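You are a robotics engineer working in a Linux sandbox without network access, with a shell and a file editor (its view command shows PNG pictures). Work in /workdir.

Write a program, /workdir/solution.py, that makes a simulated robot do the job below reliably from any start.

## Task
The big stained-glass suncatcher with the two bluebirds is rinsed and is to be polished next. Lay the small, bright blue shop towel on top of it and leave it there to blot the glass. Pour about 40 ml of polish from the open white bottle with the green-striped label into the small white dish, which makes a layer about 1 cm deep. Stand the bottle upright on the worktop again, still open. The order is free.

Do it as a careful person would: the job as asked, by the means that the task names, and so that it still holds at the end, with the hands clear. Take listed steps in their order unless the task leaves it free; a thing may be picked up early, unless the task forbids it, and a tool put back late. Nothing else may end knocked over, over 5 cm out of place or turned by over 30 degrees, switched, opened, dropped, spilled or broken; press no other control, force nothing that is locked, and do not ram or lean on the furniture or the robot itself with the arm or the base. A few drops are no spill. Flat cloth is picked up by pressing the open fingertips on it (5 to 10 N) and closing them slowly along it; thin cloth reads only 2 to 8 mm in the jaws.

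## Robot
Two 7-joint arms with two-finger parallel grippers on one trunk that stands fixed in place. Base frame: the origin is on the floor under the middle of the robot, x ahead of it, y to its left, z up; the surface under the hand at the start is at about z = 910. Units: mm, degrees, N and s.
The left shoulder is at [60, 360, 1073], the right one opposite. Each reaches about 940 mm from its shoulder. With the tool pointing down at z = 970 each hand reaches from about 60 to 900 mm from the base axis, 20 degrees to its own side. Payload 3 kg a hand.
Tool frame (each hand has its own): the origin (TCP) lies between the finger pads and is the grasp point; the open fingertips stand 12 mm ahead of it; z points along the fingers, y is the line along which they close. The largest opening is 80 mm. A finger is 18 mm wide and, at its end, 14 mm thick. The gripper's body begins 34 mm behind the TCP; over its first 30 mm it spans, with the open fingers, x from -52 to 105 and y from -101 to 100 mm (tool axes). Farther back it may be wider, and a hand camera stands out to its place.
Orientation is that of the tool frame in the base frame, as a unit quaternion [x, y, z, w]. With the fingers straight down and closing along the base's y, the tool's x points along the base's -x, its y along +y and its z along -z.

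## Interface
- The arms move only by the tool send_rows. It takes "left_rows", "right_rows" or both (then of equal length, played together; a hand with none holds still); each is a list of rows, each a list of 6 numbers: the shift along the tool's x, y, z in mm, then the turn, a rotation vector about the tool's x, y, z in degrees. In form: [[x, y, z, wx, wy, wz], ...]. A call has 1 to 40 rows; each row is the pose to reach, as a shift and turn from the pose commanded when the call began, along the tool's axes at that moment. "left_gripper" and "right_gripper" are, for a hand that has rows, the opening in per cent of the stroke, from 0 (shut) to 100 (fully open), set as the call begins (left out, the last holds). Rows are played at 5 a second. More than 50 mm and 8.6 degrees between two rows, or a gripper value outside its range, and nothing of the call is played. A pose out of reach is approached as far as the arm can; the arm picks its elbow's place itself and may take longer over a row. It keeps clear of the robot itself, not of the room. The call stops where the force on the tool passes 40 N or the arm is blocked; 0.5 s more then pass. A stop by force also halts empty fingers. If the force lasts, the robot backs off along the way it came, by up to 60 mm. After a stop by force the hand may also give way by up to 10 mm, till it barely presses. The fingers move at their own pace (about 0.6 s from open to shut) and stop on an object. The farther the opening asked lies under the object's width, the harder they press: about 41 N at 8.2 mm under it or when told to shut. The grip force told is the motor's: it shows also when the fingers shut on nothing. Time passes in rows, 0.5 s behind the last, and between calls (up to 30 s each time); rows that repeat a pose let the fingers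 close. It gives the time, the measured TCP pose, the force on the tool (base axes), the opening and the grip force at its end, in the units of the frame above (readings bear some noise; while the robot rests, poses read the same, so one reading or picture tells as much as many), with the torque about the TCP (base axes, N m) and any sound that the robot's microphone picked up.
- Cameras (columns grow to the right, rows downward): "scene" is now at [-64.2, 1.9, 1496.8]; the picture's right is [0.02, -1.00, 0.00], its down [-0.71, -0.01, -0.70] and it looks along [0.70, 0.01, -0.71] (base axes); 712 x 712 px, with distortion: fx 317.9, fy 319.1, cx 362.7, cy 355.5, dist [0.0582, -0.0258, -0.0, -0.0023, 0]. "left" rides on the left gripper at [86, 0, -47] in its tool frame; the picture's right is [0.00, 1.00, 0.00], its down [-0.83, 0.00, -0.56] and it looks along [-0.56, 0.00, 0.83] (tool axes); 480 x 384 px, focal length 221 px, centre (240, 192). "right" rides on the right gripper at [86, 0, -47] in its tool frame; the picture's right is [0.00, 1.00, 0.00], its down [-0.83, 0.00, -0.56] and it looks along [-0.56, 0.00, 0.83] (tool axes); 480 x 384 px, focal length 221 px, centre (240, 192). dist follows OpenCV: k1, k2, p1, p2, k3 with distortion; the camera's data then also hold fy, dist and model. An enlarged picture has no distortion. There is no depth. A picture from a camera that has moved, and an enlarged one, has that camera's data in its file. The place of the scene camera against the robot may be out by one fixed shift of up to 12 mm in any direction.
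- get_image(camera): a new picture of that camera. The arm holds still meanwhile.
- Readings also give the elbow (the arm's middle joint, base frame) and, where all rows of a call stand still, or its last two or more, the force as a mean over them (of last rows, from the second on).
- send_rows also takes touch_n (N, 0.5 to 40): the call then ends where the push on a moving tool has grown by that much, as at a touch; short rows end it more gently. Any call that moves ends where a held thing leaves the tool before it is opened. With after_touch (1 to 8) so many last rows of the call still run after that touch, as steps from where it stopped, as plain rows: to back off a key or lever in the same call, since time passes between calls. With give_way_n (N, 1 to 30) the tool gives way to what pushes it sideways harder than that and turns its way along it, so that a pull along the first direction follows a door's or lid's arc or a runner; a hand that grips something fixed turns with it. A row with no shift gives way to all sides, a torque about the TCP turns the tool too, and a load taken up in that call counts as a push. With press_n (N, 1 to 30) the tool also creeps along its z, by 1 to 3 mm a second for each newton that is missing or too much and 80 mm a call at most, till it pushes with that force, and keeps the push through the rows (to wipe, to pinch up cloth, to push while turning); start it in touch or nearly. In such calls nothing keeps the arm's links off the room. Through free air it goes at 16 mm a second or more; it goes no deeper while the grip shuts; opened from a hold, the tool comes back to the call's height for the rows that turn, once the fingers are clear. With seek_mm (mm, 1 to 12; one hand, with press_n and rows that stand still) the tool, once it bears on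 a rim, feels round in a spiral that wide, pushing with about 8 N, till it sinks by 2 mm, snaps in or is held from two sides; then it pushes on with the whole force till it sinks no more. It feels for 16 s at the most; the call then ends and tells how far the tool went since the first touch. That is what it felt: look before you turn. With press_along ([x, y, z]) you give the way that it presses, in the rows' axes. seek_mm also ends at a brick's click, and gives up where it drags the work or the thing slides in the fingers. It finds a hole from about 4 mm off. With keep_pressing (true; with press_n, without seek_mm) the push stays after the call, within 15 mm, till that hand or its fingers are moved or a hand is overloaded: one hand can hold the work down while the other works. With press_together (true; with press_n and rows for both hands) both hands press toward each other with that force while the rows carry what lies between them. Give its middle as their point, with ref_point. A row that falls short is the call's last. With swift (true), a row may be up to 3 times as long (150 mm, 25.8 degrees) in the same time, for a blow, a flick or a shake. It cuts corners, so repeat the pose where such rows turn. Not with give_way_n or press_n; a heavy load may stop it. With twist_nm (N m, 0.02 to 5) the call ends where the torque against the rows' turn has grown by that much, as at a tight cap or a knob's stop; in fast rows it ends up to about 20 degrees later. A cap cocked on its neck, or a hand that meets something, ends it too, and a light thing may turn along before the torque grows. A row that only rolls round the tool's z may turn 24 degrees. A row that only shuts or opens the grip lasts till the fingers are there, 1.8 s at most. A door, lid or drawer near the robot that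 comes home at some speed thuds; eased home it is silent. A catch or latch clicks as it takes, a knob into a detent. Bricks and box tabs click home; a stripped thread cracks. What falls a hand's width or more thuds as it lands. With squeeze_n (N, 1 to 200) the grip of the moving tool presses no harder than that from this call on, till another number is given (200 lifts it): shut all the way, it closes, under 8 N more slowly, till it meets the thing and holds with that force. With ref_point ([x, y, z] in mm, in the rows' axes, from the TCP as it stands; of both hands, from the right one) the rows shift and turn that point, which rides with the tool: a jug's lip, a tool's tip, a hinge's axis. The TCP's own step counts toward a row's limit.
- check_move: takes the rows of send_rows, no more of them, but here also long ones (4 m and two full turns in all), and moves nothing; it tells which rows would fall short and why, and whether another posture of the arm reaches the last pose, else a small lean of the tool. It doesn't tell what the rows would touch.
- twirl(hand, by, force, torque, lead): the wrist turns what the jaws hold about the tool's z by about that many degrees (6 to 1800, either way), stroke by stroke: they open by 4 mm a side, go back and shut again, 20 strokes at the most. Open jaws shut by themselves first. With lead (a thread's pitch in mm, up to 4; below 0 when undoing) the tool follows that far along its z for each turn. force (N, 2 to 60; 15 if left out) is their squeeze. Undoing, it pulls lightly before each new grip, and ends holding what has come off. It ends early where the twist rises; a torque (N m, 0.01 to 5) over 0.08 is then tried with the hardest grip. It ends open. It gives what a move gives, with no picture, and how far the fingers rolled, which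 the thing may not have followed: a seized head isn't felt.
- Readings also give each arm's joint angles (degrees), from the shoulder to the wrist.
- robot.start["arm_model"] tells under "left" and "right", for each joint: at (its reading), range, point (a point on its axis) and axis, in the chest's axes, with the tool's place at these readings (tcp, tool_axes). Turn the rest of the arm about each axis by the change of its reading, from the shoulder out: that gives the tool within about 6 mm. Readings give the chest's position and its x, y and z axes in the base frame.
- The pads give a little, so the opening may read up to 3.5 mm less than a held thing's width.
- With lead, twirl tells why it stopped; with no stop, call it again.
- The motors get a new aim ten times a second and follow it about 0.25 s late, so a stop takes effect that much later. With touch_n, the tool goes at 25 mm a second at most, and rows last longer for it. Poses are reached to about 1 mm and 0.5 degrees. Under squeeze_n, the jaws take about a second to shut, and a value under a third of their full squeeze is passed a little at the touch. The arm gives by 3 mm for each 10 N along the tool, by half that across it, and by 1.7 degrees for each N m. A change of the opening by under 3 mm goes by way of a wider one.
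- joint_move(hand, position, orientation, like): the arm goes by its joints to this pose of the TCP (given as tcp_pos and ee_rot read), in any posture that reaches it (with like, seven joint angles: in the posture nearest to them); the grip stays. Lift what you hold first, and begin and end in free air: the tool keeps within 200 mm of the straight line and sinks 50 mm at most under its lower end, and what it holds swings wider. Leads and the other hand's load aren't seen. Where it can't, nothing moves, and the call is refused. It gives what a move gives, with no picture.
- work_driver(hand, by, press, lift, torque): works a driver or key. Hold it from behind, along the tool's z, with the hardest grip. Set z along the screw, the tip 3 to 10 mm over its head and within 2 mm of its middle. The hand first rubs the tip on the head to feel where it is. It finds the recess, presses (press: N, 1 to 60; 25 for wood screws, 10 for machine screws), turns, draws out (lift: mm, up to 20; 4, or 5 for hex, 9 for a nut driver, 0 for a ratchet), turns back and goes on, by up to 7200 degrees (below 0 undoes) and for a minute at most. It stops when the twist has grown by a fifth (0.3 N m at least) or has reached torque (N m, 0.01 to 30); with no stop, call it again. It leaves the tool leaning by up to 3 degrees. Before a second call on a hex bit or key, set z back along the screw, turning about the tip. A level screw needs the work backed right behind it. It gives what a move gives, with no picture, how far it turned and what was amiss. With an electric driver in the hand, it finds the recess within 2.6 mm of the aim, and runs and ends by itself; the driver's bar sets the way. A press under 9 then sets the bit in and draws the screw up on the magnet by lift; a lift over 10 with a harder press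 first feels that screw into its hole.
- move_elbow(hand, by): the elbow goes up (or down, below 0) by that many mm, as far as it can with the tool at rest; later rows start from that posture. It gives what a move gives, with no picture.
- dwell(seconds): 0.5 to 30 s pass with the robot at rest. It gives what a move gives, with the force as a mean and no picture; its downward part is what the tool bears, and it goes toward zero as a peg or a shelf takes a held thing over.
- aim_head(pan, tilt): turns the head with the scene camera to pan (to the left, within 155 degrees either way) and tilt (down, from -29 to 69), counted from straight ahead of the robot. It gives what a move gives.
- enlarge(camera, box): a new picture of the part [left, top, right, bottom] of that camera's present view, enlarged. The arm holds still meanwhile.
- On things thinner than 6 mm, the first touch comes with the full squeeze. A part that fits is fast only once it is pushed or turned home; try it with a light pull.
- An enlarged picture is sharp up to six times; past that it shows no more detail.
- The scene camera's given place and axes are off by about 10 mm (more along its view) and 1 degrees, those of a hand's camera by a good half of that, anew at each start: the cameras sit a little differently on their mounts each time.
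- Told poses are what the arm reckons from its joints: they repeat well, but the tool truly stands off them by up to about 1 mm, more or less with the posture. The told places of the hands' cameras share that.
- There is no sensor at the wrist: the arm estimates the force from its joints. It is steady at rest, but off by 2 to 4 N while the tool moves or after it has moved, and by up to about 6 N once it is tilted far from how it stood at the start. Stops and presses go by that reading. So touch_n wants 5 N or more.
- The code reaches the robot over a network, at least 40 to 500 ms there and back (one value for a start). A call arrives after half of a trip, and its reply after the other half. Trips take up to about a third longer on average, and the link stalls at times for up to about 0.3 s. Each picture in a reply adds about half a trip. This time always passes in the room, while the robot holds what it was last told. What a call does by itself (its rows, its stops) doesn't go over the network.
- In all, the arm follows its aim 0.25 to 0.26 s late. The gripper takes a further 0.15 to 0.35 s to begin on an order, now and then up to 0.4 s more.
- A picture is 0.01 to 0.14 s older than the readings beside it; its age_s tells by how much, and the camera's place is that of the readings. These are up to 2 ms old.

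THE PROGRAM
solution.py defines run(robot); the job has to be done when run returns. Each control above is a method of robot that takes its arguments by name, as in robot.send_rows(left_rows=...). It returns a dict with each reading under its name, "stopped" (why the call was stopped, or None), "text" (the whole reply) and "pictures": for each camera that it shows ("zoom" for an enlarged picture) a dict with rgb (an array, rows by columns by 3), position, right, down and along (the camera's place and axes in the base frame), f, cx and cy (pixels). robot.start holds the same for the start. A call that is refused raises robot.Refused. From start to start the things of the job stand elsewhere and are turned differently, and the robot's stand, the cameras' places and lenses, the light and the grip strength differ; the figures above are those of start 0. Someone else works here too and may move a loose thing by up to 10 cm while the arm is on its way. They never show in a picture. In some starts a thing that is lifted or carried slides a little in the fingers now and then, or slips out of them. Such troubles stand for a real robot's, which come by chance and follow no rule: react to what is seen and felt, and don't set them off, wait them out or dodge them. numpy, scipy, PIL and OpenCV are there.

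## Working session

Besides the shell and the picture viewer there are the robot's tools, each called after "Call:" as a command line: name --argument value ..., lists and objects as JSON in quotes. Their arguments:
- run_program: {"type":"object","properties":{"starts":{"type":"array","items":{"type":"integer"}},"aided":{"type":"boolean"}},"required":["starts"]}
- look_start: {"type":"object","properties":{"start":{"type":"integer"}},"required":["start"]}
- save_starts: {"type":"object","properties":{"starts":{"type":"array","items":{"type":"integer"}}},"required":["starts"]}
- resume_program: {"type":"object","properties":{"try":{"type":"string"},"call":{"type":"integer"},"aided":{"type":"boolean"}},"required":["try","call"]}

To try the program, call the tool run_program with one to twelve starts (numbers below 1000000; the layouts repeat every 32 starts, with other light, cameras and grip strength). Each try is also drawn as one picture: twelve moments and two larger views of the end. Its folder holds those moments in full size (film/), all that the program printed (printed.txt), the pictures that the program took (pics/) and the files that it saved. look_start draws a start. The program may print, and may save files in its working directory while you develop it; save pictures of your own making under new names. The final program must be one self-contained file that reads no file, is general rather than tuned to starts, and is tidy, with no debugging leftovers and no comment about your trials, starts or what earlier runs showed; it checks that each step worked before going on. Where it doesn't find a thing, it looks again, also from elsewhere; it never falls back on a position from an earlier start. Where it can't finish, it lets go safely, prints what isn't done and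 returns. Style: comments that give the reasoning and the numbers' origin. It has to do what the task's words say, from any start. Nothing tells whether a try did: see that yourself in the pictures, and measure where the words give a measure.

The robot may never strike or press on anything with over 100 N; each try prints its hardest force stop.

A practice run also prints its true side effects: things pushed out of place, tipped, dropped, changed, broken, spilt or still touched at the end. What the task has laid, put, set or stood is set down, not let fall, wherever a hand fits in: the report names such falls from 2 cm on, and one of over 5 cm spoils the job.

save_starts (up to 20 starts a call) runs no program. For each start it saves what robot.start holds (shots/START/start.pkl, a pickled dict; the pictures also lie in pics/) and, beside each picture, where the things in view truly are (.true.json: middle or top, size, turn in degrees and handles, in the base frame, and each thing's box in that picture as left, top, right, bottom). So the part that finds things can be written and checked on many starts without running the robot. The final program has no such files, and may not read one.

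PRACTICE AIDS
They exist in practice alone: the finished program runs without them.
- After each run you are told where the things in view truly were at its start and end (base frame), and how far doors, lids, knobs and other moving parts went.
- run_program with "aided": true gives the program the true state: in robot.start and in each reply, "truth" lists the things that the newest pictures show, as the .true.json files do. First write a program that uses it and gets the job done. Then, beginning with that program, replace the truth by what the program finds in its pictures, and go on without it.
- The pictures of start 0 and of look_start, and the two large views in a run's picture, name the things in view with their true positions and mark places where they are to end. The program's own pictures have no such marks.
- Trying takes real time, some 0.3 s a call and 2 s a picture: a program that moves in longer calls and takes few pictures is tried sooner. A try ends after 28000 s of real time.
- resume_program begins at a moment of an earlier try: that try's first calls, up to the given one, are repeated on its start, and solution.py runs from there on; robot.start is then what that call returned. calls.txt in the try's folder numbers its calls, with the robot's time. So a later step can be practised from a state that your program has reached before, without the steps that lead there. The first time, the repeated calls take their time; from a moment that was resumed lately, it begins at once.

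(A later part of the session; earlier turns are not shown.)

Call:
run_program --starts '[160,161,163,170,174,177,183,185,186,187,190,191]'

```text
start 160: the program ran to its end; ended at 274 s after 224 calls; force stops 0; side effects: none; picture: runs/029_start160/film.png
truly, at the start (base frame, mm): shop towel middle [911.0, -14.0, 919.0], its own corners [[841.0, 64.0, 916.0], [846.0, -98.0, 922.0], [984.0, -76.0, 937.0], [981.0, 60.0, 925.0]], 82% lying open; bluebird suncatcher middle [713.0, -232.0, 923.0], turned -88.0 degrees; polish bottle middle [405.0, 330.0, 984.0], turned -76.0 degrees; polish dish middle [423.0, 234.0, 933.0], turned 7.0 degrees; granite worktop top [629.0, 573.0, 910.0], turned -90.0 degrees; polish bottle cap middle [400.0, 0.0, 918.0], turned -90.0 degrees; stained paper towel middle [690.0, 332.0, 911.0], its own corners [[554.0, 450.0, 910.0], [548.0, 222.0, 910.0], [826.0, 214.0, 911.0], [832.0, 442.0, 910.0]], 100% lying open; heart suncatcher middle [593.0, 520.0, 912.0], turned -82.0 degrees; patina bottle cap middle [935.0, 363.0, 1053.0], turned -100.0 degrees; star suncatcher middle [747.0, 523.0, 912.0], turned -76.0 degrees; fresh paper towel middle [877.0, -150.0, 1393.0], its own corners [[859.0, -37.0, 1289.0], [858.0, -263.0, 1289.0], [945.0, -263.0, 1446.0], [945.0, -37.0, 1446.0]], 42% lying open; mixer tap spout middle [752.0, -425.0, 1188.0], turned to 0.0 degrees (shut 0.0, open 60.0); diamond suncatcher middle [973.0, 280.0, 1434.0], turned -90.0 degrees
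truly, at the end (base frame, mm): shop towel middle [705.0, -230.0, 934.0], its own corners [[620.0, -179.0, 945.0], [645.0, -302.0, 933.0], [783.0, -292.0, 924.0], [756.0, -147.0, 942.0]], 75% lying open; bluebird suncatcher middle [713.0, -232.0, 923.0], turned -88.0 degrees; polish bottle middle [405.0, 329.0, 984.0], turned -76.0 degrees; polish dish middle [423.0, 234.0, 933.0], turned 7.0 degrees; granite worktop top [629.0, 573.0, 910.0], turned -90.0 degrees; bottle cap middle [536.0, -758.0, 939.0], turned -152.0 degrees; mixer tap spout middle [752.0, -425.0, 1188.0], turned to 0.0 degrees (shut 0.0, open 60.0)
truly, parts that move: mixer tap spout turns from 0 (shut) to 60 (open) degrees: 0 at the start, 0 to 0 on the way, 0 at the end; towel unit drawer slides from 0 (shut) to 475 (open) mm: 0 at the start, 0 to 0 on the way, 0 at the end; tap lever turns from 0 (shut) to 40 (open) degrees: 0 at the start, 0 to 0 on the way, 0 at the end; supply unit drawer slides from 0 (shut) to 475 (open) mm: 0 at the start, 0 to 0 on the way, 0 at the end
Done: pouring the polish and standing the bottle up again
Done: laying the towel on the suncatcher
The dish holds about 40 ml.

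start 161: the program ran to its end; ended at 304 s after 212 calls; force stops 0; side effects: none; picture: runs/029_start161/film.png
truly, at the start (base frame, mm): shop towel middle [861.0, -64.0, 919.0], its own corners [[791.0, 14.0, 916.0], [796.0, -148.0, 922.0], [934.0, -127.0, 937.0], [931.0, 10.0, 925.0]], 82% lying open; bluebird suncatcher middle [663.0, -282.0, 923.0], turned -88.0 degrees; polish bottle middle [277.0, -32.0, 984.0], turned -83.0 degrees; polish dish middle [298.0, 283.0, 933.0], turned -163.0 degrees; granite worktop top [580.0, 522.0, 910.0], turned -90.0 degrees; fresh paper towel middle [827.0, -200.0, 1393.0], its own corners [[808.0, -87.0, 1289.0], [808.0, -313.0, 1289.0], [895.0, -313.0, 1446.0], [895.0, -87.0, 1446.0]], 42% lying open; mixer tap spout middle [702.0, -475.0, 1188.0], turned to 0.0 degrees (shut 0.0, open 60.0); stained paper towel middle [640.0, 282.0, 911.0], its own corners [[504.0, 400.0, 910.0], [498.0, 172.0, 910.0], [776.0, 164.0, 911.0], [782.0, 392.0, 910.0]], 100% lying open; heart suncatcher middle [543.0, 470.0, 912.0], turned -82.0 degrees; star suncatcher middle [697.0, 473.0, 912.0], turned -76.0 degrees; patina bottle cap middle [885.0, 237.0, 1053.0], turned -100.0 degrees; leaf suncatcher middle [569.0, 584.0, 912.0], turned -96.0 degrees; stained paper towel middle [635.0, 45.0, 911.0], its own corners [[493.0, 155.0, 910.0], [499.0, -72.0, 911.0], [777.0, -65.0, 912.0], [771.0, 162.0, 911.0]], 100% lying open; supply unit drawer middle [464.0, 430.0, 788.0], slid to 0.0 (shut 0.0, open 475.0); tap lever middle [790.0, -535.0, 989.0], turned to 0.0 degrees (shut 0.0, open 40.0); patina bottle middle [885.0, 237.0, 984.0], turned -100.0 degrees
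truly, at the end (base frame, mm): shop towel middle [653.0, -275.0, 933.0], its own corners [[568.0, -218.0, 936.0], [594.0, -349.0, 931.0], [733.0, -337.0, 929.0], [705.0, -192.0, 944.0]], 77% lying open; bluebird suncatcher middle [663.0, -282.0, 923.0], turned -88.0 degrees; polish bottle middle [277.0, -31.0, 984.0], turned -83.0 degrees; polish dish middle [298.0, 283.0, 933.0], turned -163.0 degrees; granite worktop top [580.0, 522.0, 910.0], turned -90.0 degrees; mixer tap spout middle [702.0, -475.0, 1188.0], turned to 0.0 degrees (shut 0.0, open 60.0); bottle cap middle [486.0, -808.0, 939.0], turned -152.0 degrees
truly, parts that move: mixer tap spout turns from 0 (shut) to 60 (open) degrees: 0 at the start, 0 to 0 on the way, 0 at the end; supply unit drawer slides from 0 (shut) to 475 (open) mm: 0 at the start, 0 to 0 on the way, 0 at the end; tap lever turns from 0 (shut) to 40 (open) degrees: 0 at the start, 0 to 0 on the way, 0 at the end; towel unit drawer slides from 0 (shut) to 475 (open) mm: 0 at the start, 0 to 0 on the way, 0 at the end
Done: pouring the polish and standing the bottle up again
Done: laying the towel on the suncatcher
The dish holds about 42 ml.

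start 163: the program ran to its end; ended at 312 s after 185 calls; force stops 0; side effects: none; picture: runs/029_start163/film.png
truly, at the start (base frame, mm): shop towel middle [861.0, -14.0, 919.0], its own corners [[791.0, 64.0, 916.0], [796.0, -98.0, 922.0], [934.0, -76.0, 937.0], [931.0, 60.0, 925.0]], 82% lying open; bluebird suncatcher middle [663.0, -232.0, 923.0], turned -88.0 degrees; polish bottle middle [325.0, 225.0, 984.0], turned -62.0 degrees; polish dish middle [367.0, 356.0, 933.0], turned 80.0 degrees; granite worktop top [580.0, 573.0, 910.0], turned -90.0 degrees; heart suncatcher middle [543.0, 520.0, 912.0], turned -82.0 degrees; polish bottle cap middle [350.0, 0.0, 918.0], turned -90.0 degrees; stained paper towel middle [640.0, 332.0, 911.0], its own corners [[504.0, 450.0, 910.0], [498.0, 222.0, 910.0], [776.0, 214.0, 911.0], [782.0, 442.0, 910.0]], 100% lying open; star suncatcher middle [697.0, 523.0, 912.0], turned -76.0 degrees; stained paper towel middle [635.0, 95.0, 911.0], its own corners [[493.0, 205.0, 910.0], [499.0, -22.0, 911.0], [777.0, -15.0, 912.0], [771.0, 212.0, 911.0]], 100% lying open; leaf suncatcher middle [569.0, 635.0, 912.0], turned -96.0 degrees; fresh paper towel middle [827.0, -150.0, 1393.0], its own corners [[809.0, -37.0, 1289.0], [808.0, -263.0, 1289.0], [895.0, -263.0, 1446.0], [895.0, -37.0, 1446.0]], 42% lying open; flower suncatcher middle [721.0, 648.0, 912.0], turned -110.0 degrees; diamond suncatcher middle [923.0, 280.0, 1434.0], turned -90.0 degrees; patina dish middle [865.0, 455.0, 933.0], turned -90.0 degrees; patina bottle cap middle [885.0, 193.0, 1053.0], turned -100.0 degrees
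truly, at the end (base frame, mm): shop towel middle [657.0, -236.0, 935.0], its own corners [[581.0, -173.0, 946.0], [592.0, -303.0, 935.0], [731.0, -296.0, 927.0], [721.0, -168.0, 950.0]], 71% lying open; bluebird suncatcher middle [663.0, -232.0, 923.0], turned -88.0 degrees; polish bottle middle [325.0, 226.0, 984.0], turned -62.0 degrees; polish dish middle [367.0, 356.0, 933.0], turned 80.0 degrees; granite worktop top [580.0, 573.0, 910.0], turned -90.0 degrees; mixer tap spout middle [702.0, -425.0, 1188.0], turned to 0.0 degrees (shut 0.0, open 60.0); bottle cap middle [486.0, -758.0, 939.0], turned -152.0 degrees
truly, parts that move: mixer tap spout turns from 0 (shut) to 60 (open) degrees: 0 at the start, 0 to 0 on the way, 0 at the end; towel unit drawer slides from 0 (shut) to 475 (open) mm: 0 at the start, 0 to 0 on the way, 0 at the end; tap lever turns from 0 (shut) to 40 (open) degrees: 0 at the start, 0 to 0 on the way, 0 at the end; supply unit drawer slides from 0 (shut) to 475 (open) mm: 0 at the start, 0 to 0 on the way, 0 at the end
Done: pouring the polish and standing the bottle up again
Done: laying the towel on the suncatcher
The dish holds about 42 ml.

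start 170: the program ran to its end; ended at 255 s after 177 calls; force stops 0; side effects: polish bottle is still touched; picture: runs/029_start170/film.png
truly, at the start (base frame, mm): shop towel middle [861.0, -14.0, 919.0], its own corners [[791.0, 64.0, 916.0], [796.0, -98.0, 922.0], [934.0, -77.0, 937.0], [931.0, 60.0, 925.0]], 82% lying open; bluebird suncatcher middle [663.0, -232.0, 923.0], turned -88.0 degrees; polish bottle middle [303.0, 65.0, 984.0], turned -89.0 degrees; polish dish middle [339.0, 350.0, 933.0], turned 31.0 degrees; granite worktop top [580.0, 572.0, 910.0], turned -90.0 degrees; fresh paper towel middle [827.0, -150.0, 1393.0], its own corners [[809.0, -37.0, 1289.0], [808.0, -263.0, 1289.0], [895.0, -263.0, 1446.0], [895.0, -37.0, 1446.0]], 42% lying open; stained paper towel middle [640.0, 332.0, 911.0], its own corners [[504.0, 450.0, 910.0], [498.0, 222.0, 910.0], [776.0, 214.0, 911.0], [782.0, 442.0, 910.0]], 100% lying open; heart suncatcher middle [543.0, 520.0, 912.0], turned -82.0 degrees; stained paper towel middle [635.0, 95.0, 911.0], its own corners [[493.0, 205.0, 910.0], [499.0, -22.0, 911.0], [777.0, -15.0, 912.0], [771.0, 212.0, 911.0]], 100% lying open; polish bottle cap middle [350.0, 0.0, 918.0], turned -90.0 degrees; mixer tap spout middle [702.0, -425.0, 1188.0], turned to 0.0 degrees (shut 0.0, open 60.0); star suncatcher middle [697.0, 523.0, 912.0], turned -76.0 degrees; leaf suncatcher middle [569.0, 634.0, 912.0], turned -96.0 degrees
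truly, at the end (base frame, mm): shop towel middle [656.0, -235.0, 935.0], its own corners [[578.0, -178.0, 951.0], [593.0, -303.0, 935.0], [732.0, -295.0, 928.0], [717.0, -162.0, 947.0]], 71% lying open; bluebird suncatcher middle [663.0, -232.0, 923.0], turned -88.0 degrees; polish bottle middle [487.0, 281.0, 1010.0], turned -90.0 degrees; polish dish middle [358.0, 403.0, 933.0], turned 32.0 degrees; granite worktop top [580.0, 572.0, 910.0], turned -90.0 degrees; stained paper towel middle [640.0, 332.0, 911.0], its own corners [[504.0, 450.0, 910.0], [498.0, 222.0, 910.0], [776.0, 214.0, 911.0], [782.0, 442.0, 910.0]], 100% lying open; stained paper towel middle [635.0, 95.0, 911.0], its own corners [[493.0, 205.0, 910.0], [499.0, -22.0, 911.0], [777.0, -15.0, 912.0], [771.0, 212.0, 911.0]], 100% lying open; heart suncatcher middle [543.0, 520.0, 912.0], turned -82.0 degrees; supply unit drawer middle [464.0, 480.0, 788.0], slid to 0.0 (shut 0.0, open 475.0); towel unit drawer middle [464.0, 80.0, 788.0], slid to 0.0 (shut 0.0, open 475.0); polish bottle cap middle [350.0, 0.0, 918.0], turned -90.0 degrees; star suncatcher middle [697.0, 523.0, 912.0], turned -76.0 degrees; leaf suncatcher middle [569.0, 634.0, 912.0], turned -96.0 degrees; patina bottle cap middle [885.0, 206.0, 1053.0], turned -100.0 degrees; patina bottle middle [885.0, 206.0, 984.0], turned -100.0 degrees; patina dish middle [865.0, 455.0, 933.0], turned -90.0 degrees
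truly, parts that move: mixer tap spout turns from 0 (shut) to 60 (open) degrees: 0 at the start, 0 to 0 on the way, 0 at the end; towel unit drawer slides from 0 (shut) to 475 (open) mm: 0 at the start, 0 to 0 on the way, 0 at the end; tap lever turns from 0 (shut) to 40 (open) degrees: 0 at the start, 0 to 0 on the way, 0 at the end; supply unit drawer slides from 0 (shut) to 475 (open) mm: 0 at the start, 0 to 0 on the way, 0 at the end
The bottle slid in the fingers; gripping it anew.
While pouring the polish and standing the bottle up again: the right hand did not reach its pose.
While pouring the polish and standing the bottle up again: the right hand did not reach its pose.
While pouring the polish and standing the bottle up again: the right hand did not reach its pose.
While pouring the polish and standing the bottle up again: the right hand did not reach its pose.
While pouring the polish and standing the bottle up again: the right hand did not reach its pose.
While pouring the polish and standing the bottle up again: the right hand did not reach its pose.
NOT DONE: pouring the polish and standing the bottle up again
While laying the towel on the suncatcher: joint_move was refused (it found no way there; nothing moved).
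While laying the towel on the suncatcher: joint_move was refused (it found no way there; nothing moved).
While laying the towel on the suncatcher: joint_move was refused (it found no way there; nothing moved).
While laying the towel on the suncatcher: joint_move was refused (it found no way there; nothing moved).
While laying the towel on the suncatcher: joint_move was refused (it found no way there; nothing moved).
While laying the towel on the suncatcher: joint_move was refused (it found no way there; nothing moved).
NOT DONE: laying the towel on the suncatcher
The dish holds about 0 ml.
While parking: joint_move was refused (it found no way there; nothing moved).

start 174: the program ran to its end; ended at 337 s after 216 calls; force stops 0; side effects: none; picture: runs/029_start174/film.png
truly, at the start (base frame, mm): shop towel middle [911.0, -114.0, 919.0], its own corners [[841.0, -36.0, 916.0], [846.0, -198.0, 922.0], [984.0, -176.0, 937.0], [981.0, -40.0, 925.0]], 82% lying open; bluebird suncatcher middle [713.0, -332.0, 923.0], turned -88.0 degrees; polish bottle middle [376.0, -9.0, 984.0], turned 74.0 degrees; polish dish middle [313.0, 344.0, 933.0], turned -177.0 degrees; granite worktop top [630.0, 473.0, 910.0], turned -90.0 degrees; polish bottle cap middle [400.0, -100.0, 918.0], turned -90.0 degrees; heart suncatcher middle [593.0, 420.0, 912.0], turned -82.0 degrees; stained paper towel middle [685.0, -5.0, 911.0], its own corners [[543.0, 105.0, 910.0], [549.0, -122.0, 911.0], [827.0, -115.0, 912.0], [821.0, 112.0, 911.0]], 100% lying open; stained paper towel middle [690.0, 232.0, 911.0], its own corners [[554.0, 350.0, 910.0], [548.0, 122.0, 910.0], [826.0, 114.0, 911.0], [832.0, 342.0, 910.0]], 100% lying open; star suncatcher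 middle [747.0, 423.0, 912.0], turned -76.0 degrees; leaf suncatcher middle [619.0, 535.0, 912.0], turned -96.0 degrees; fresh paper towel middle [877.0, -250.0, 1393.0], its own corners [[859.0, -137.0, 1289.0], [858.0, -363.0, 1289.0], [945.0, -363.0, 1446.0], [945.0, -137.0, 1446.0]], 42% lying open; towel unit drawer middle [514.0, -20.0, 788.0], slid to 0.0 (shut 0.0, open 475.0); patina bottle cap middle [935.0, 218.0, 1053.0], turned -100.0 degrees; flower suncatcher middle [771.0, 548.0, 912.0], turned -110.0 degrees
truly, at the end (base frame, mm): shop towel middle [705.0, -327.0, 934.0], its own corners [[622.0, -268.0, 940.0], [643.0, -399.0, 934.0], [783.0, -391.0, 927.0], [759.0, -246.0, 944.0]], 76% lying open; bluebird suncatcher middle [713.0, -332.0, 923.0], turned -88.0 degrees; polish bottle middle [377.0, -9.0, 984.0], turned 74.0 degrees; polish dish middle [313.0, 344.0, 933.0], turned -177.0 degrees; granite worktop top [630.0, 473.0, 910.0], turned -90.0 degrees; mixer tap spout middle [752.0, -525.0, 1188.0], turned to 0.0 degrees (shut 0.0, open 60.0)
truly, parts that move: towel unit drawer slides from 0 (shut) to 475 (open) mm: 0 at the start, 0 to 0 on the way, 0 at the end; mixer tap spout turns from 0 (shut) to 60 (open) degrees: 0 at the start, 0 to 0 on the way, 0 at the end; supply unit drawer slides from 0 (shut) to 475 (open) mm: 0 at the start, 0 to 0 on the way, 0 at the end; tap lever turns from 0 (shut) to 40 (open) degrees: 0 at the start, 0 to 0 on the way, 0 at the end
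Done: pouring the polish and standing the bottle up again
Done: laying the towel on the suncatcher
The dish holds about 39 ml.

start 177: the program ran to its end; ended at 361 s after 225 calls; force stops 0; side effects: none; picture: runs/029_start177/film.png
truly, at the start (base frame, mm): shop towel middle [911.0, 36.0, 919.0], its own corners [[841.0, 114.0, 916.0], [846.0, -48.0, 922.0], [984.0, -27.0, 937.0], [981.0, 110.0, 925.0]], 82% lying open; bluebird suncatcher middle [713.0, -182.0, 923.0], turned -88.0 degrees; polish bottle middle [418.0, 289.0, 984.0], turned 15.0 degrees; polish dish middle [441.0, 499.0, 933.0], turned -65.0 degrees; granite worktop top [630.0, 622.0, 910.0], turned -90.0 degrees; fresh paper towel middle [877.0, -100.0, 1393.0], its own corners [[859.0, 13.0, 1289.0], [858.0, -213.0, 1289.0], [945.0, -213.0, 1446.0], [945.0, 13.0, 1446.0]], 42% lying open; polish bottle cap middle [400.0, 50.0, 918.0], turned -90.0 degrees; stained paper towel middle [685.0, 145.0, 911.0], its own corners [[543.0, 255.0, 910.0], [549.0, 28.0, 911.0], [827.0, 35.0, 912.0], [821.0, 262.0, 911.0]], 100% lying open; mixer tap spout middle [752.0, -375.0, 1188.0], turned to 0.0 degrees (shut 0.0, open 60.0); heart suncatcher middle [593.0, 570.0, 912.0], turned -82.0 degrees; stained paper towel middle [690.0, 382.0, 911.0], its own corners [[554.0, 499.0, 910.0], [548.0, 272.0, 910.0], [826.0, 264.0, 911.0], [832.0, 492.0, 910.0]], 100% lying open
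truly, at the end (base frame, mm): shop towel middle [701.0, -177.0, 933.0], its own corners [[613.0, -127.0, 942.0], [644.0, -251.0, 933.0], [783.0, -238.0, 927.0], [748.0, -90.0, 944.0]], 77% lying open; bluebird suncatcher middle [713.0, -182.0, 923.0], turned -88.0 degrees; polish bottle middle [416.0, 291.0, 984.0], turned 15.0 degrees; polish dish middle [441.0, 499.0, 933.0], turned -65.0 degrees; granite worktop top [630.0, 622.0, 910.0], turned -90.0 degrees; bottle cap middle [536.0, -708.0, 939.0], turned -152.0 degrees
truly, parts that move: mixer tap spout turns from 0 (shut) to 60 (open) degrees: 0 at the start, 0 to 0 on the way, 0 at the end; towel unit drawer slides from 0 (shut) to 475 (open) mm: 0 at the start, 0 to 0 on the way, 0 at the end; tap lever turns from 0 (shut) to 40 (open) degrees: 0 at the start, 0 to 0 on the way, 0 at the end; supply unit drawer slides from 0 (shut) to 475 (open) mm: 0 at the start, 0 to 0 on the way, 0 at the end
While laying the towel on the suncatcher: the right hand did not reach its pose.
Done: pouring the polish and standing the bottle up again
Done: laying the towel on the suncatcher
The dish holds about 36 ml.

start 183: the program ran to its end; ended at 259 s after 193 calls; force stops 0; side effects: none; picture: runs/029_start183/film.png
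truly, at the start (base frame, mm): shop towel middle [911.0, -14.0, 919.0], its own corners [[841.0, 64.0, 916.0], [846.0, -98.0, 922.0], [984.0, -77.0, 937.0], [981.0, 60.0, 925.0]], 82% lying open; bluebird suncatcher middle [713.0, -232.0, 923.0], turned -88.0 degrees; polish bottle middle [438.0, 182.0, 984.0], turned -31.0 degrees; polish dish middle [335.0, 371.0, 933.0], turned 107.0 degrees; granite worktop top [630.0, 572.0, 910.0], turned -90.0 degrees; polish bottle cap middle [400.0, 0.0, 918.0], turned -90.0 degrees; stained paper towel middle [685.0, 95.0, 911.0], its own corners [[543.0, 205.0, 910.0], [549.0, -22.0, 911.0], [827.0, -15.0, 912.0], [821.0, 212.0, 911.0]], 100% lying open; mixer tap spout middle [752.0, -425.0, 1188.0], turned to 0.0 degrees (shut 0.0, open 60.0); fresh paper towel middle [877.0, -150.0, 1393.0], its own corners [[859.0, -37.0, 1289.0], [858.0, -263.0, 1289.0], [945.0, -263.0, 1446.0], [945.0, -37.0, 1446.0]], 42% lying open; stained paper towel middle [690.0, 332.0, 911.0], its own corners [[554.0, 449.0, 910.0], [548.0, 222.0, 910.0], [826.0, 214.0, 911.0], [832.0, 442.0, 910.0]], 100% lying open; heart suncatcher middle [593.0, 520.0, 912.0], turned -82.0 degrees; towel unit drawer middle [514.0, 80.0, 788.0], slid to 0.0 (shut 0.0, open 475.0)
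truly, at the end (base frame, mm): shop towel middle [705.0, -227.0, 934.0], its own corners [[622.0, -167.0, 941.0], [644.0, -298.0, 936.0], [783.0, -292.0, 927.0], [760.0, -146.0, 944.0]], 76% lying open; bluebird suncatcher middle [713.0, -232.0, 923.0], turned -88.0 degrees; polish bottle middle [439.0, 182.0, 984.0], turned -31.0 degrees; polish dish middle [335.0, 371.0, 933.0], turned 107.0 degrees; granite worktop top [630.0, 572.0, 910.0], turned -90.0 degrees; bottle cap middle [536.0, -758.0, 939.0], turned -152.0 degrees; mixer tap spout middle [752.0, -425.0, 1188.0], turned to 0.0 degrees (shut 0.0, open 60.0)
truly, parts that move: mixer tap spout turns from 0 (shut) to 60 (open) degrees: 0 at the start, 0 to 0 on the way, 0 at the end; towel unit drawer slides from 0 (shut) to 475 (open) mm: 0 at the start, 0 to 0 on the way, 0 at the end; tap lever turns from 0 (shut) to 40 (open) degrees: 0 at the start, 0 to 0 on the way, 0 at the end; supply unit drawer slides from 0 (shut) to 475 (open) mm: 0 at the start, 0 to 0 on the way, 0 at the end
Done: pouring the polish and standing the bottle up again
Done: laying the towel on the suncatcher
The dish holds about 42 ml.

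start 185: the program ran to its end; ended at 251 s after 191 calls; force stops 0; side effects: none; picture: runs/029_start185/film.png
truly, at the start (base frame, mm): shop towel middle [861.0, -64.0, 919.0], its own corners [[791.0, 14.0, 916.0], [796.0, -148.0, 922.0], [934.0, -127.0, 937.0], [931.0, 10.0, 925.0]], 82% lying open; bluebird suncatcher middle [663.0, -282.0, 923.0], turned -88.0 degrees; polish bottle middle [449.0, 214.0, 984.0], turned -72.0 degrees; polish dish middle [318.0, 302.0, 933.0], turned 70.0 degrees; granite worktop top [580.0, 522.0, 910.0], turned -90.0 degrees; stained paper towel middle [640.0, 282.0, 911.0], its own corners [[504.0, 400.0, 910.0], [498.0, 172.0, 910.0], [776.0, 164.0, 911.0], [782.0, 392.0, 910.0]], 100% lying open; heart suncatcher middle [543.0, 470.0, 912.0], turned -82.0 degrees; star suncatcher middle [697.0, 473.0, 912.0], turned -76.0 degrees; fresh paper towel middle [827.0, -200.0, 1393.0], its own corners [[808.0, -87.0, 1289.0], [808.0, -313.0, 1289.0], [895.0, -313.0, 1446.0], [895.0, -87.0, 1446.0]], 42% lying open; polish bottle cap middle [350.0, -50.0, 918.0], turned -90.0 degrees; leaf suncatcher middle [569.0, 584.0, 912.0], turned -96.0 degrees; stained paper towel middle [635.0, 45.0, 911.0], its own corners [[493.0, 155.0, 910.0], [499.0, -72.0, 911.0], [777.0, -65.0, 912.0], [771.0, 162.0, 911.0]], 100% lying open; mixer tap spout middle [702.0, -475.0, 1188.0], turned to 0.0 degrees (shut 0.0, open 60.0); patina bottle cap middle [885.0, 164.0, 1053.0], turned -100.0 degrees; flower suncatcher middle [721.0, 598.0, 912.0], turned -110.0 degrees; patina dish middle [865.0, 405.0, 933.0], turned -90.0 degrees
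truly, at the end (base frame, mm): shop towel middle [655.0, -284.0, 935.0], its own corners [[579.0, -222.0, 946.0], [591.0, -351.0, 935.0], [730.0, -342.0, 928.0], [719.0, -216.0, 950.0]], 70% lying open; bluebird suncatcher middle [663.0, -282.0, 923.0], turned -88.0 degrees; polish bottle middle [450.0, 214.0, 984.0], turned -72.0 degrees; polish dish middle [318.0, 302.0, 933.0], turned 70.0 degrees; granite worktop top [580.0, 522.0, 910.0], turned -90.0 degrees; mixer tap spout middle [702.0, -475.0, 1188.0], turned to 0.0 degrees (shut 0.0, open 60.0); bottle cap middle [486.0, -808.0, 939.0], turned -152.0 degrees
truly, parts that move: mixer tap spout turns from 0 (shut) to 60 (open) degrees: 0 at the start, 0 to 0 on the way, 0 at the end; towel unit drawer slides from 0 (shut) to 475 (open) mm: 0 at the start, 0 to 0 on the way, 0 at the end; tap lever turns from 0 (shut) to 40 (open) degrees: 0 at the start, 0 to 0 on the way, 0 at the end; supply unit drawer slides from 0 (shut) to 475 (open) mm: 0 at the start, 0 to 0 on the way, 0 at the end
Done: pouring the polish and standing the bottle up again
Done: laying the towel on the suncatcher
The dish holds about 40 ml.

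start 186: the program ran to its end; ended at 302 s after 209 calls; force stops 0; side effects: none; picture: runs/029_start186/film.png
truly, at the start (base frame, mm): shop towel middle [861.0, -64.0, 919.0], its own corners [[791.0, 14.0, 916.0], [796.0, -148.0, 922.0], [934.0, -126.0, 937.0], [931.0, 10.0, 925.0]], 82% lying open; bluebird suncatcher middle [663.0, -282.0, 923.0], turned -88.0 degrees; polish bottle middle [272.0, 307.0, 984.0], turned -154.0 degrees; polish dish middle [379.0, 297.0, 933.0], turned 90.0 degrees; granite worktop top [580.0, 523.0, 910.0], turned -90.0 degrees; fresh paper towel middle [827.0, -200.0, 1393.0], its own corners [[809.0, -87.0, 1289.0], [808.0, -313.0, 1289.0], [895.0, -313.0, 1446.0], [895.0, -87.0, 1446.0]], 42% lying open; stained paper towel middle [640.0, 282.0, 911.0], its own corners [[504.0, 400.0, 910.0], [498.0, 172.0, 910.0], [776.0, 164.0, 911.0], [782.0, 392.0, 910.0]], 100% lying open; mixer tap spout middle [702.0, -475.0, 1188.0], turned to 0.0 degrees (shut 0.0, open 60.0); heart suncatcher middle [543.0, 470.0, 912.0], turned -82.0 degrees; star suncatcher middle [697.0, 473.0, 912.0], turned -76.0 degrees; patina bottle cap middle [885.0, 269.0, 1053.0], turned -100.0 degrees; leaf suncatcher middle [569.0, 585.0, 912.0], turned -96.0 degrees; stained paper towel middle [635.0, 45.0, 911.0], its own corners [[493.0, 155.0, 910.0], [499.0, -72.0, 911.0], [777.0, -65.0, 912.0], [771.0, 162.0, 911.0]], 100% lying open; patina bottle middle [885.0, 269.0, 984.0], turned -100.0 degrees; patina dish middle [865.0, 405.0, 933.0], turned -90.0 degrees; flower suncatcher middle [721.0, 598.0, 912.0], turned -110.0 degrees
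truly, at the end (base frame, mm): shop towel middle [656.0, -277.0, 933.0], its own corners [[574.0, -218.0, 945.0], [595.0, -349.0, 933.0], [735.0, -343.0, 925.0], [713.0, -199.0, 945.0]], 76% lying open; bluebird suncatcher middle [663.0, -282.0, 923.0], turned -88.0 degrees; polish bottle middle [272.0, 308.0, 984.0], turned -154.0 degrees; polish dish middle [379.0, 297.0, 933.0], turned 90.0 degrees; granite worktop top [580.0, 523.0, 910.0], turned -90.0 degrees; mixer tap spout middle [702.0, -475.0, 1188.0], turned to 0.0 degrees (shut 0.0, open 60.0); bottle cap middle [486.0, -808.0, 939.0], turned -152.0 degrees
truly, parts that move: mixer tap spout turns from 0 (shut) to 60 (open) degrees: 0 at the start, 0 to 0 on the way, 0 at the end; tap lever turns from 0 (shut) to 40 (open) degrees: 0 at the start, 0 to 0 on the way, 0 at the end; towel unit drawer slides from 0 (shut) to 475 (open) mm: 0 at the start, 0 to 0 on the way, 0 at the end; supply unit drawer slides from 0 (shut) to 475 (open) mm: 0 at the start, 0 to 0 on the way, 0 at the end
Done: pouring the polish and standing the bottle up again
Done: laying the towel on the suncatcher
The dish holds about 40 ml.

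start 187: the program ran to its end; ended at 342 s after 256 calls; force stops 0; side effects: none; picture: runs/029_start187/film.png
truly, at the start (base frame, mm): shop towel middle [861.0, -64.0, 919.0], its own corners [[791.0, 14.0, 916.0], [796.0, -148.0, 922.0], [934.0, -127.0, 937.0], [931.0, 10.0, 925.0]], 82% lying open; bluebird suncatcher middle [663.0, -282.0, 923.0], turned -88.0 degrees; polish bottle middle [321.0, 130.0, 984.0], turned -173.0 degrees; polish dish middle [324.0, 513.0, 933.0], turned 54.0 degrees; granite worktop top [580.0, 522.0, 910.0], turned -90.0 degrees; fresh paper towel middle [827.0, -200.0, 1393.0], its own corners [[808.0, -87.0, 1289.0], [808.0, -313.0, 1289.0], [895.0, -313.0, 1446.0], [895.0, -87.0, 1446.0]], 42% lying open; heart suncatcher middle [543.0, 470.0, 912.0], turned -82.0 degrees; stained paper towel middle [635.0, 45.0, 911.0], its own corners [[493.0, 155.0, 910.0], [499.0, -72.0, 911.0], [777.0, -65.0, 912.0], [771.0, 162.0, 911.0]], 100% lying open; stained paper towel middle [640.0, 282.0, 911.0], its own corners [[504.0, 400.0, 910.0], [498.0, 172.0, 910.0], [776.0, 164.0, 911.0], [782.0, 392.0, 910.0]], 100% lying open; star suncatcher middle [697.0, 473.0, 912.0], turned -76.0 degrees; polish bottle cap middle [350.0, -50.0, 918.0], turned -90.0 degrees; leaf suncatcher middle [569.0, 584.0, 912.0], turned -96.0 degrees; patina bottle cap middle [885.0, 281.0, 1053.0], turned -100.0 degrees; diamond suncatcher middle [923.0, 230.0, 1434.0], turned -90.0 degrees; butterfly suncatcher middle [923.0, 500.0, 1474.0], turned -90.0 degrees; flower suncatcher middle [721.0, 598.0, 912.0], turned -110.0 degrees
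truly, at the end (base frame, mm): shop towel middle [653.0, -280.0, 934.0], its own corners [[569.0, -222.0, 941.0], [594.0, -355.0, 935.0], [733.0, -345.0, 928.0], [706.0, -196.0, 944.0]], 78% lying open; bluebird suncatcher middle [663.0, -282.0, 923.0], turned -88.0 degrees; polish bottle middle [320.0, 130.0, 984.0], turned -173.0 degrees; polish dish middle [324.0, 513.0, 933.0], turned 54.0 degrees; granite worktop top [580.0, 522.0, 910.0], turned -90.0 degrees; mixer tap spout middle [702.0, -475.0, 1188.0], turned to 0.0 degrees (shut 0.0, open 60.0); bottle cap middle [486.0, -808.0, 939.0], turned -152.0 degrees
truly, parts that move: mixer tap spout turns from 0 (shut) to 60 (open) degrees: 0 at the start, 0 to 0 on the way, 0 at the end; towel unit drawer slides from 0 (shut) to 475 (open) mm: 0 at the start, 0 to 0 on the way, 0 at the end; tap lever turns from 0 (shut) to 40 (open) degrees: 0 at the start, 0 to 0 on the way, 0 at the end; supply unit drawer slides from 0 (shut) to 475 (open) mm: 0 at the start, 0 to 0 on the way, 0 at the end; light box power button slides from 0 (shut) to 2 (open) mm: -0 at the start, -0 to -0 on the way, -0 at the end
Done: pouring the polish and standing the bottle up again
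Done: laying the towel on the suncatcher
The dish holds about 37 ml.

start 190: the program ran to its end; ended at 275 s after 219 calls; force stops 0; side effects: none; picture: runs/029_start190/film.png
truly, at the start (base frame, mm): shop towel middle [861.0, -14.0, 919.0], its own corners [[791.0, 64.0, 916.0], [796.0, -98.0, 922.0], [934.0, -77.0, 937.0], [931.0, 60.0, 925.0]], 82% lying open; bluebird suncatcher middle [663.0, -232.0, 923.0], turned -88.0 degrees; polish bottle middle [295.0, 179.0, 984.0], turned 146.0 degrees; polish dish middle [303.0, 416.0, 933.0], turned -136.0 degrees; granite worktop top [580.0, 572.0, 910.0], turned -90.0 degrees; fresh paper towel middle [827.0, -150.0, 1393.0], its own corners [[809.0, -37.0, 1289.0], [808.0, -263.0, 1289.0], [895.0, -263.0, 1446.0], [895.0, -37.0, 1446.0]], 42% lying open; mixer tap spout middle [702.0, -425.0, 1188.0], turned to 0.0 degrees (shut 0.0, open 60.0); stained paper towel middle [640.0, 332.0, 911.0], its own corners [[504.0, 450.0, 910.0], [498.0, 222.0, 910.0], [776.0, 214.0, 911.0], [782.0, 442.0, 910.0]], 100% lying open; heart suncatcher middle [543.0, 520.0, 912.0], turned -82.0 degrees; stained paper towel middle [635.0, 95.0, 911.0], its own corners [[493.0, 205.0, 910.0], [499.0, -22.0, 911.0], [777.0, -15.0, 912.0], [771.0, 212.0, 911.0]], 100% lying open; polish bottle cap middle [350.0, 0.0, 918.0], turned -90.0 degrees; star suncatcher middle [697.0, 523.0, 912.0], turned -76.0 degrees
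truly, at the end (base frame, mm): shop towel middle [659.0, -231.0, 933.0], its own corners [[588.0, -158.0, 942.0], [591.0, -302.0, 936.0], [730.0, -297.0, 926.0], [728.0, -164.0, 946.0]], 77% lying open; bluebird suncatcher middle [663.0, -232.0, 923.0], turned -88.0 degrees; polish bottle middle [294.0, 181.0, 984.0], turned 150.0 degrees; polish dish middle [303.0, 416.0, 933.0], turned -136.0 degrees; granite worktop top [580.0, 572.0, 910.0], turned -90.0 degrees; mixer tap spout middle [702.0, -425.0, 1188.0], turned to 0.0 degrees (shut 0.0, open 60.0); bottle cap middle [486.0, -758.0, 939.0], turned -152.0 degrees
truly, parts that move: mixer tap spout turns from 0 (shut) to 60 (open) degrees: 0 at the start, 0 to 0 on the way, 0 at the end; towel unit drawer slides from 0 (shut) to 475 (open) mm: 0 at the start, 0 to 0 on the way, 0 at the end; tap lever turns from 0 (shut) to 40 (open) degrees: 0 at the start, 0 to 0 on the way, 0 at the end; supply unit drawer slides from 0 (shut) to 475 (open) mm: 0 at the start, 0 to 0 on the way, 0 at the end
Done: pouring the polish and standing the bottle up again
Done: laying the towel on the suncatcher
The dish holds about 40 ml.

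start 191: the program ran to its end; ended at 358 s after 246 calls; force stops 0; side effects: none; picture: runs/029_start191/film.png
truly, at the start (base frame, mm): shop towel middle [861.0, -64.0, 919.0], its own corners [[791.0, 14.0, 916.0], [796.0, -148.0, 922.0], [934.0, -126.0, 937.0], [931.0, 10.0, 925.0]], 82% lying open; bluebird suncatcher middle [663.0, -282.0, 923.0], turned -88.0 degrees; polish bottle middle [437.0, 26.0, 984.0], turned -148.0 degrees; polish dish middle [351.0, 465.0, 933.0], turned -170.0 degrees; granite worktop top [580.0, 523.0, 910.0], turned -90.0 degrees; polish bottle cap middle [350.0, -50.0, 918.0], turned -90.0 degrees; stained paper towel middle [635.0, 45.0, 911.0], its own corners [[493.0, 155.0, 910.0], [499.0, -72.0, 911.0], [777.0, -65.0, 912.0], [771.0, 162.0, 911.0]], 100% lying open; stained paper towel middle [640.0, 282.0, 911.0], its own corners [[504.0, 400.0, 910.0], [498.0, 172.0, 910.0], [776.0, 164.0, 911.0], [782.0, 392.0, 910.0]], 100% lying open; heart suncatcher middle [543.0, 470.0, 912.0], turned -82.0 degrees; star suncatcher middle [697.0, 473.0, 912.0], turned -76.0 degrees; diamond suncatcher middle [923.0, 230.0, 1434.0], turned -90.0 degrees; patina bottle cap middle [885.0, 164.0, 1053.0], turned -100.0 degrees; towel unit drawer middle [464.0, 30.0, 788.0], slid to 0.0 (shut 0.0, open 475.0); leaf suncatcher middle [569.0, 585.0, 912.0], turned -96.0 degrees; fresh paper towel middle [827.0, -200.0, 1393.0], its own corners [[809.0, -87.0, 1289.0], [808.0, -313.0, 1289.0], [895.0, -313.0, 1446.0], [895.0, -87.0, 1446.0]], 42% lying open; patina dish middle [865.0, 405.0, 933.0], turned -90.0 degrees
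truly, at the end (base frame, mm): shop towel middle [656.0, -286.0, 935.0], its own corners [[580.0, -225.0, 950.0], [591.0, -353.0, 935.0], [731.0, -346.0, 927.0], [719.0, -216.0, 949.0]], 70% lying open; bluebird suncatcher middle [663.0, -282.0, 923.0], turned -88.0 degrees; polish bottle middle [438.0, 26.0, 984.0], turned -149.0 degrees; polish dish middle [351.0, 465.0, 933.0], turned -170.0 degrees; granite worktop top [580.0, 523.0, 910.0], turned -90.0 degrees; mixer tap spout middle [702.0, -475.0, 1188.0], turned to 0.0 degrees (shut 0.0, open 60.0); bottle cap middle [486.0, -808.0, 939.0], turned -152.0 degrees
truly, parts that move: towel unit drawer slides from 0 (shut) to 475 (open) mm: 0 at the start, 0 to 0 on the way, 0 at the end; mixer tap spout turns from 0 (shut) to 60 (open) degrees: 0 at the start, 0 to 0 on the way, 0 at the end; tap lever turns from 0 (shut) to 40 (open) degrees: 0 at the start, 0 to 0 on the way, 0 at the end; supply unit drawer slides from 0 (shut) to 475 (open) mm: 0 at the start, 0 to 0 on the way, 0 at the end; top tool unit drawer slides from 0 (shut) to 475 (open) mm: 0 at the start, 0 to 0 on the way, 0 at the end; light box power button slides from 0 (shut) to 2 (open) mm: -0 at the start, -0 to -0 on the way, -0 at the end
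Done: pouring the polish and standing the bottle up again
Done: laying the towel on the suncatcher
The dish holds about 44 ml.
```

View /workdir/runs/029_start170/film.png

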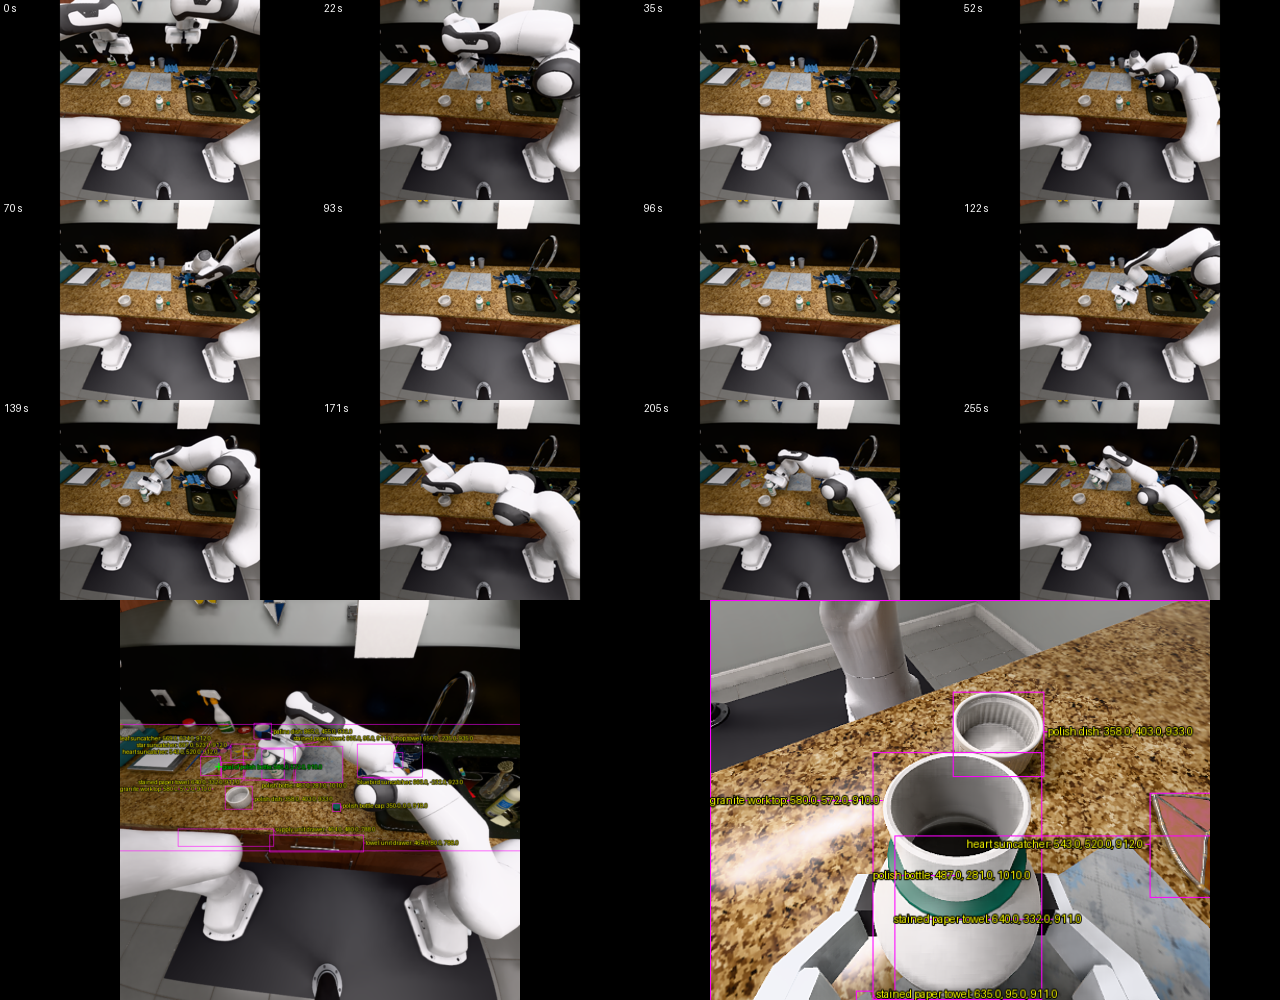

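```bash
cd /workdir && sed -n '48,177p' runs/029_start170/calls.txt | awk '{printf "%s:%s:%s ", $1,$2,substr($4,1,3)}'; echo; ls runs/029_start170/pics | grep png | tail -n 62 | tr '\n' ' '
```

```text
48:88.3:joi 49:89.2:sen 50:92.4:sen 51:92.6:get 52:93.0:get 53:93.3:get 54:95.4:enl 55:95.9:get 56:98.0:enl 57:101.5:sen 58:104.4:joi 59:104.6:che 60:106.5:sen 61:107.4:sen 62:107.6:get 63:108.1:enl 64:109.7:sen 65:109.9:get 66:110.4:enl 67:110.8:enl 68:113.6:sen 69:113.8:get 70:114.3:enl 71:115.9:sen 72:116.1:get 73:116.6:enl 74:118.3:sen 75:118.5:get 76:119.6:sen 77:121.9:sen 78:122.2:get 79:125.8:sen 80:126.0:get 81:128.3:get 82:128.9:enl 83:131.0:sen 84:131.2:get 85:133.4:get 86:133.9:enl 87:136.0:sen 88:136.2:get 89:138.6:get 90:139.2:enl 91:141.3:sen 92:141.5:get 93:144.0:get 94:144.7:enl 95:146.8:sen 96:146.9:get 97:152.0:sen 98:154.7:dwe 99:154.9:get 100:156.9:get 101:157.4:enl 102:157.8:enl 103:161.7:sen 104:161.9:get 105:162.9:sen 106:163.0:get 107:165.1:sen 108:165.3:get 109:167.3:sen 110:167.5:get 111:168.9:sen 112:169.1:get 113:170.5:dwe 114:170.8:get 115:172.2:dwe 116:172.3:get 117:173.8:dwe 118:174.0:get 119:175.4:dwe 120:175.6:get 121:177.1:dwe 122:177.3:get 123:181.7:sen 124:184.4:dwe 125:184.7:get 126:187.3:get 127:187.8:enl 128:188.2:enl 129:192.0:sen 130:192.2:get 131:193.2:sen 132:193.4:get 133:197.5:sen 134:200.2:dwe 135:200.4:get 136:205.3:sen 137:205.5:get 138:208.5:sen 139:211.7:sen 140:214.0:sen 141:215.5:sen 142:215.7:get 143:216.2:enl 144:217.8:sen 145:218.0:get 146:219.1:sen 147:221.4:sen 148:221.6:get 149:225.3:sen 150:225.6:get 151:230.6:sen 152:230.8:get 153:231.4:enl 154:231.8:enl 155:233.0:sen 156:233.5:get 157:236.8:sen 158:237.2:get 159:240.6:sen 160:241.1:get 161:244.6:sen 162:245.2:get 163:248.8:sen 164:249.2:get 165:252.7:sen 
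068_zoom.png 069_scene.png 070_zoom.png 078_right.png 079_zoom.png 081_right.png 082_zoom.png 083_zoom.png 086_right.png 087_zoom.png 089_right.png 090_zoom.png 092_right.png 096_right.png 098_right.png 099_scene.png 100_zoom.png 102_right.png 103_scene.png 104_zoom.png 106_right.png 107_scene.png 108_zoom.png 110_right.png 111_scene.png 112_zoom.png 114_right.png 118_right.png 119_right.png 120_zoom.png 121_zoom.png 124_right.png 126_right.png 128_right.png 130_right.png 132_right.png 135_right.png 137_right.png 139_right.png 141_right.png 143_right.png 147_right.png 148_right.png 149_zoom.png 150_zoom.png 153_right.png 155_right.png 158_right.png 161_right.png 166_right.png 167_zoom.png 170_right.png 173_right.png 175_right.png 178_right.png 179_zoom.png 180_zoom.png 183_right.png 186_right.png 189_right.png 193_right.png 196_right.png 
```

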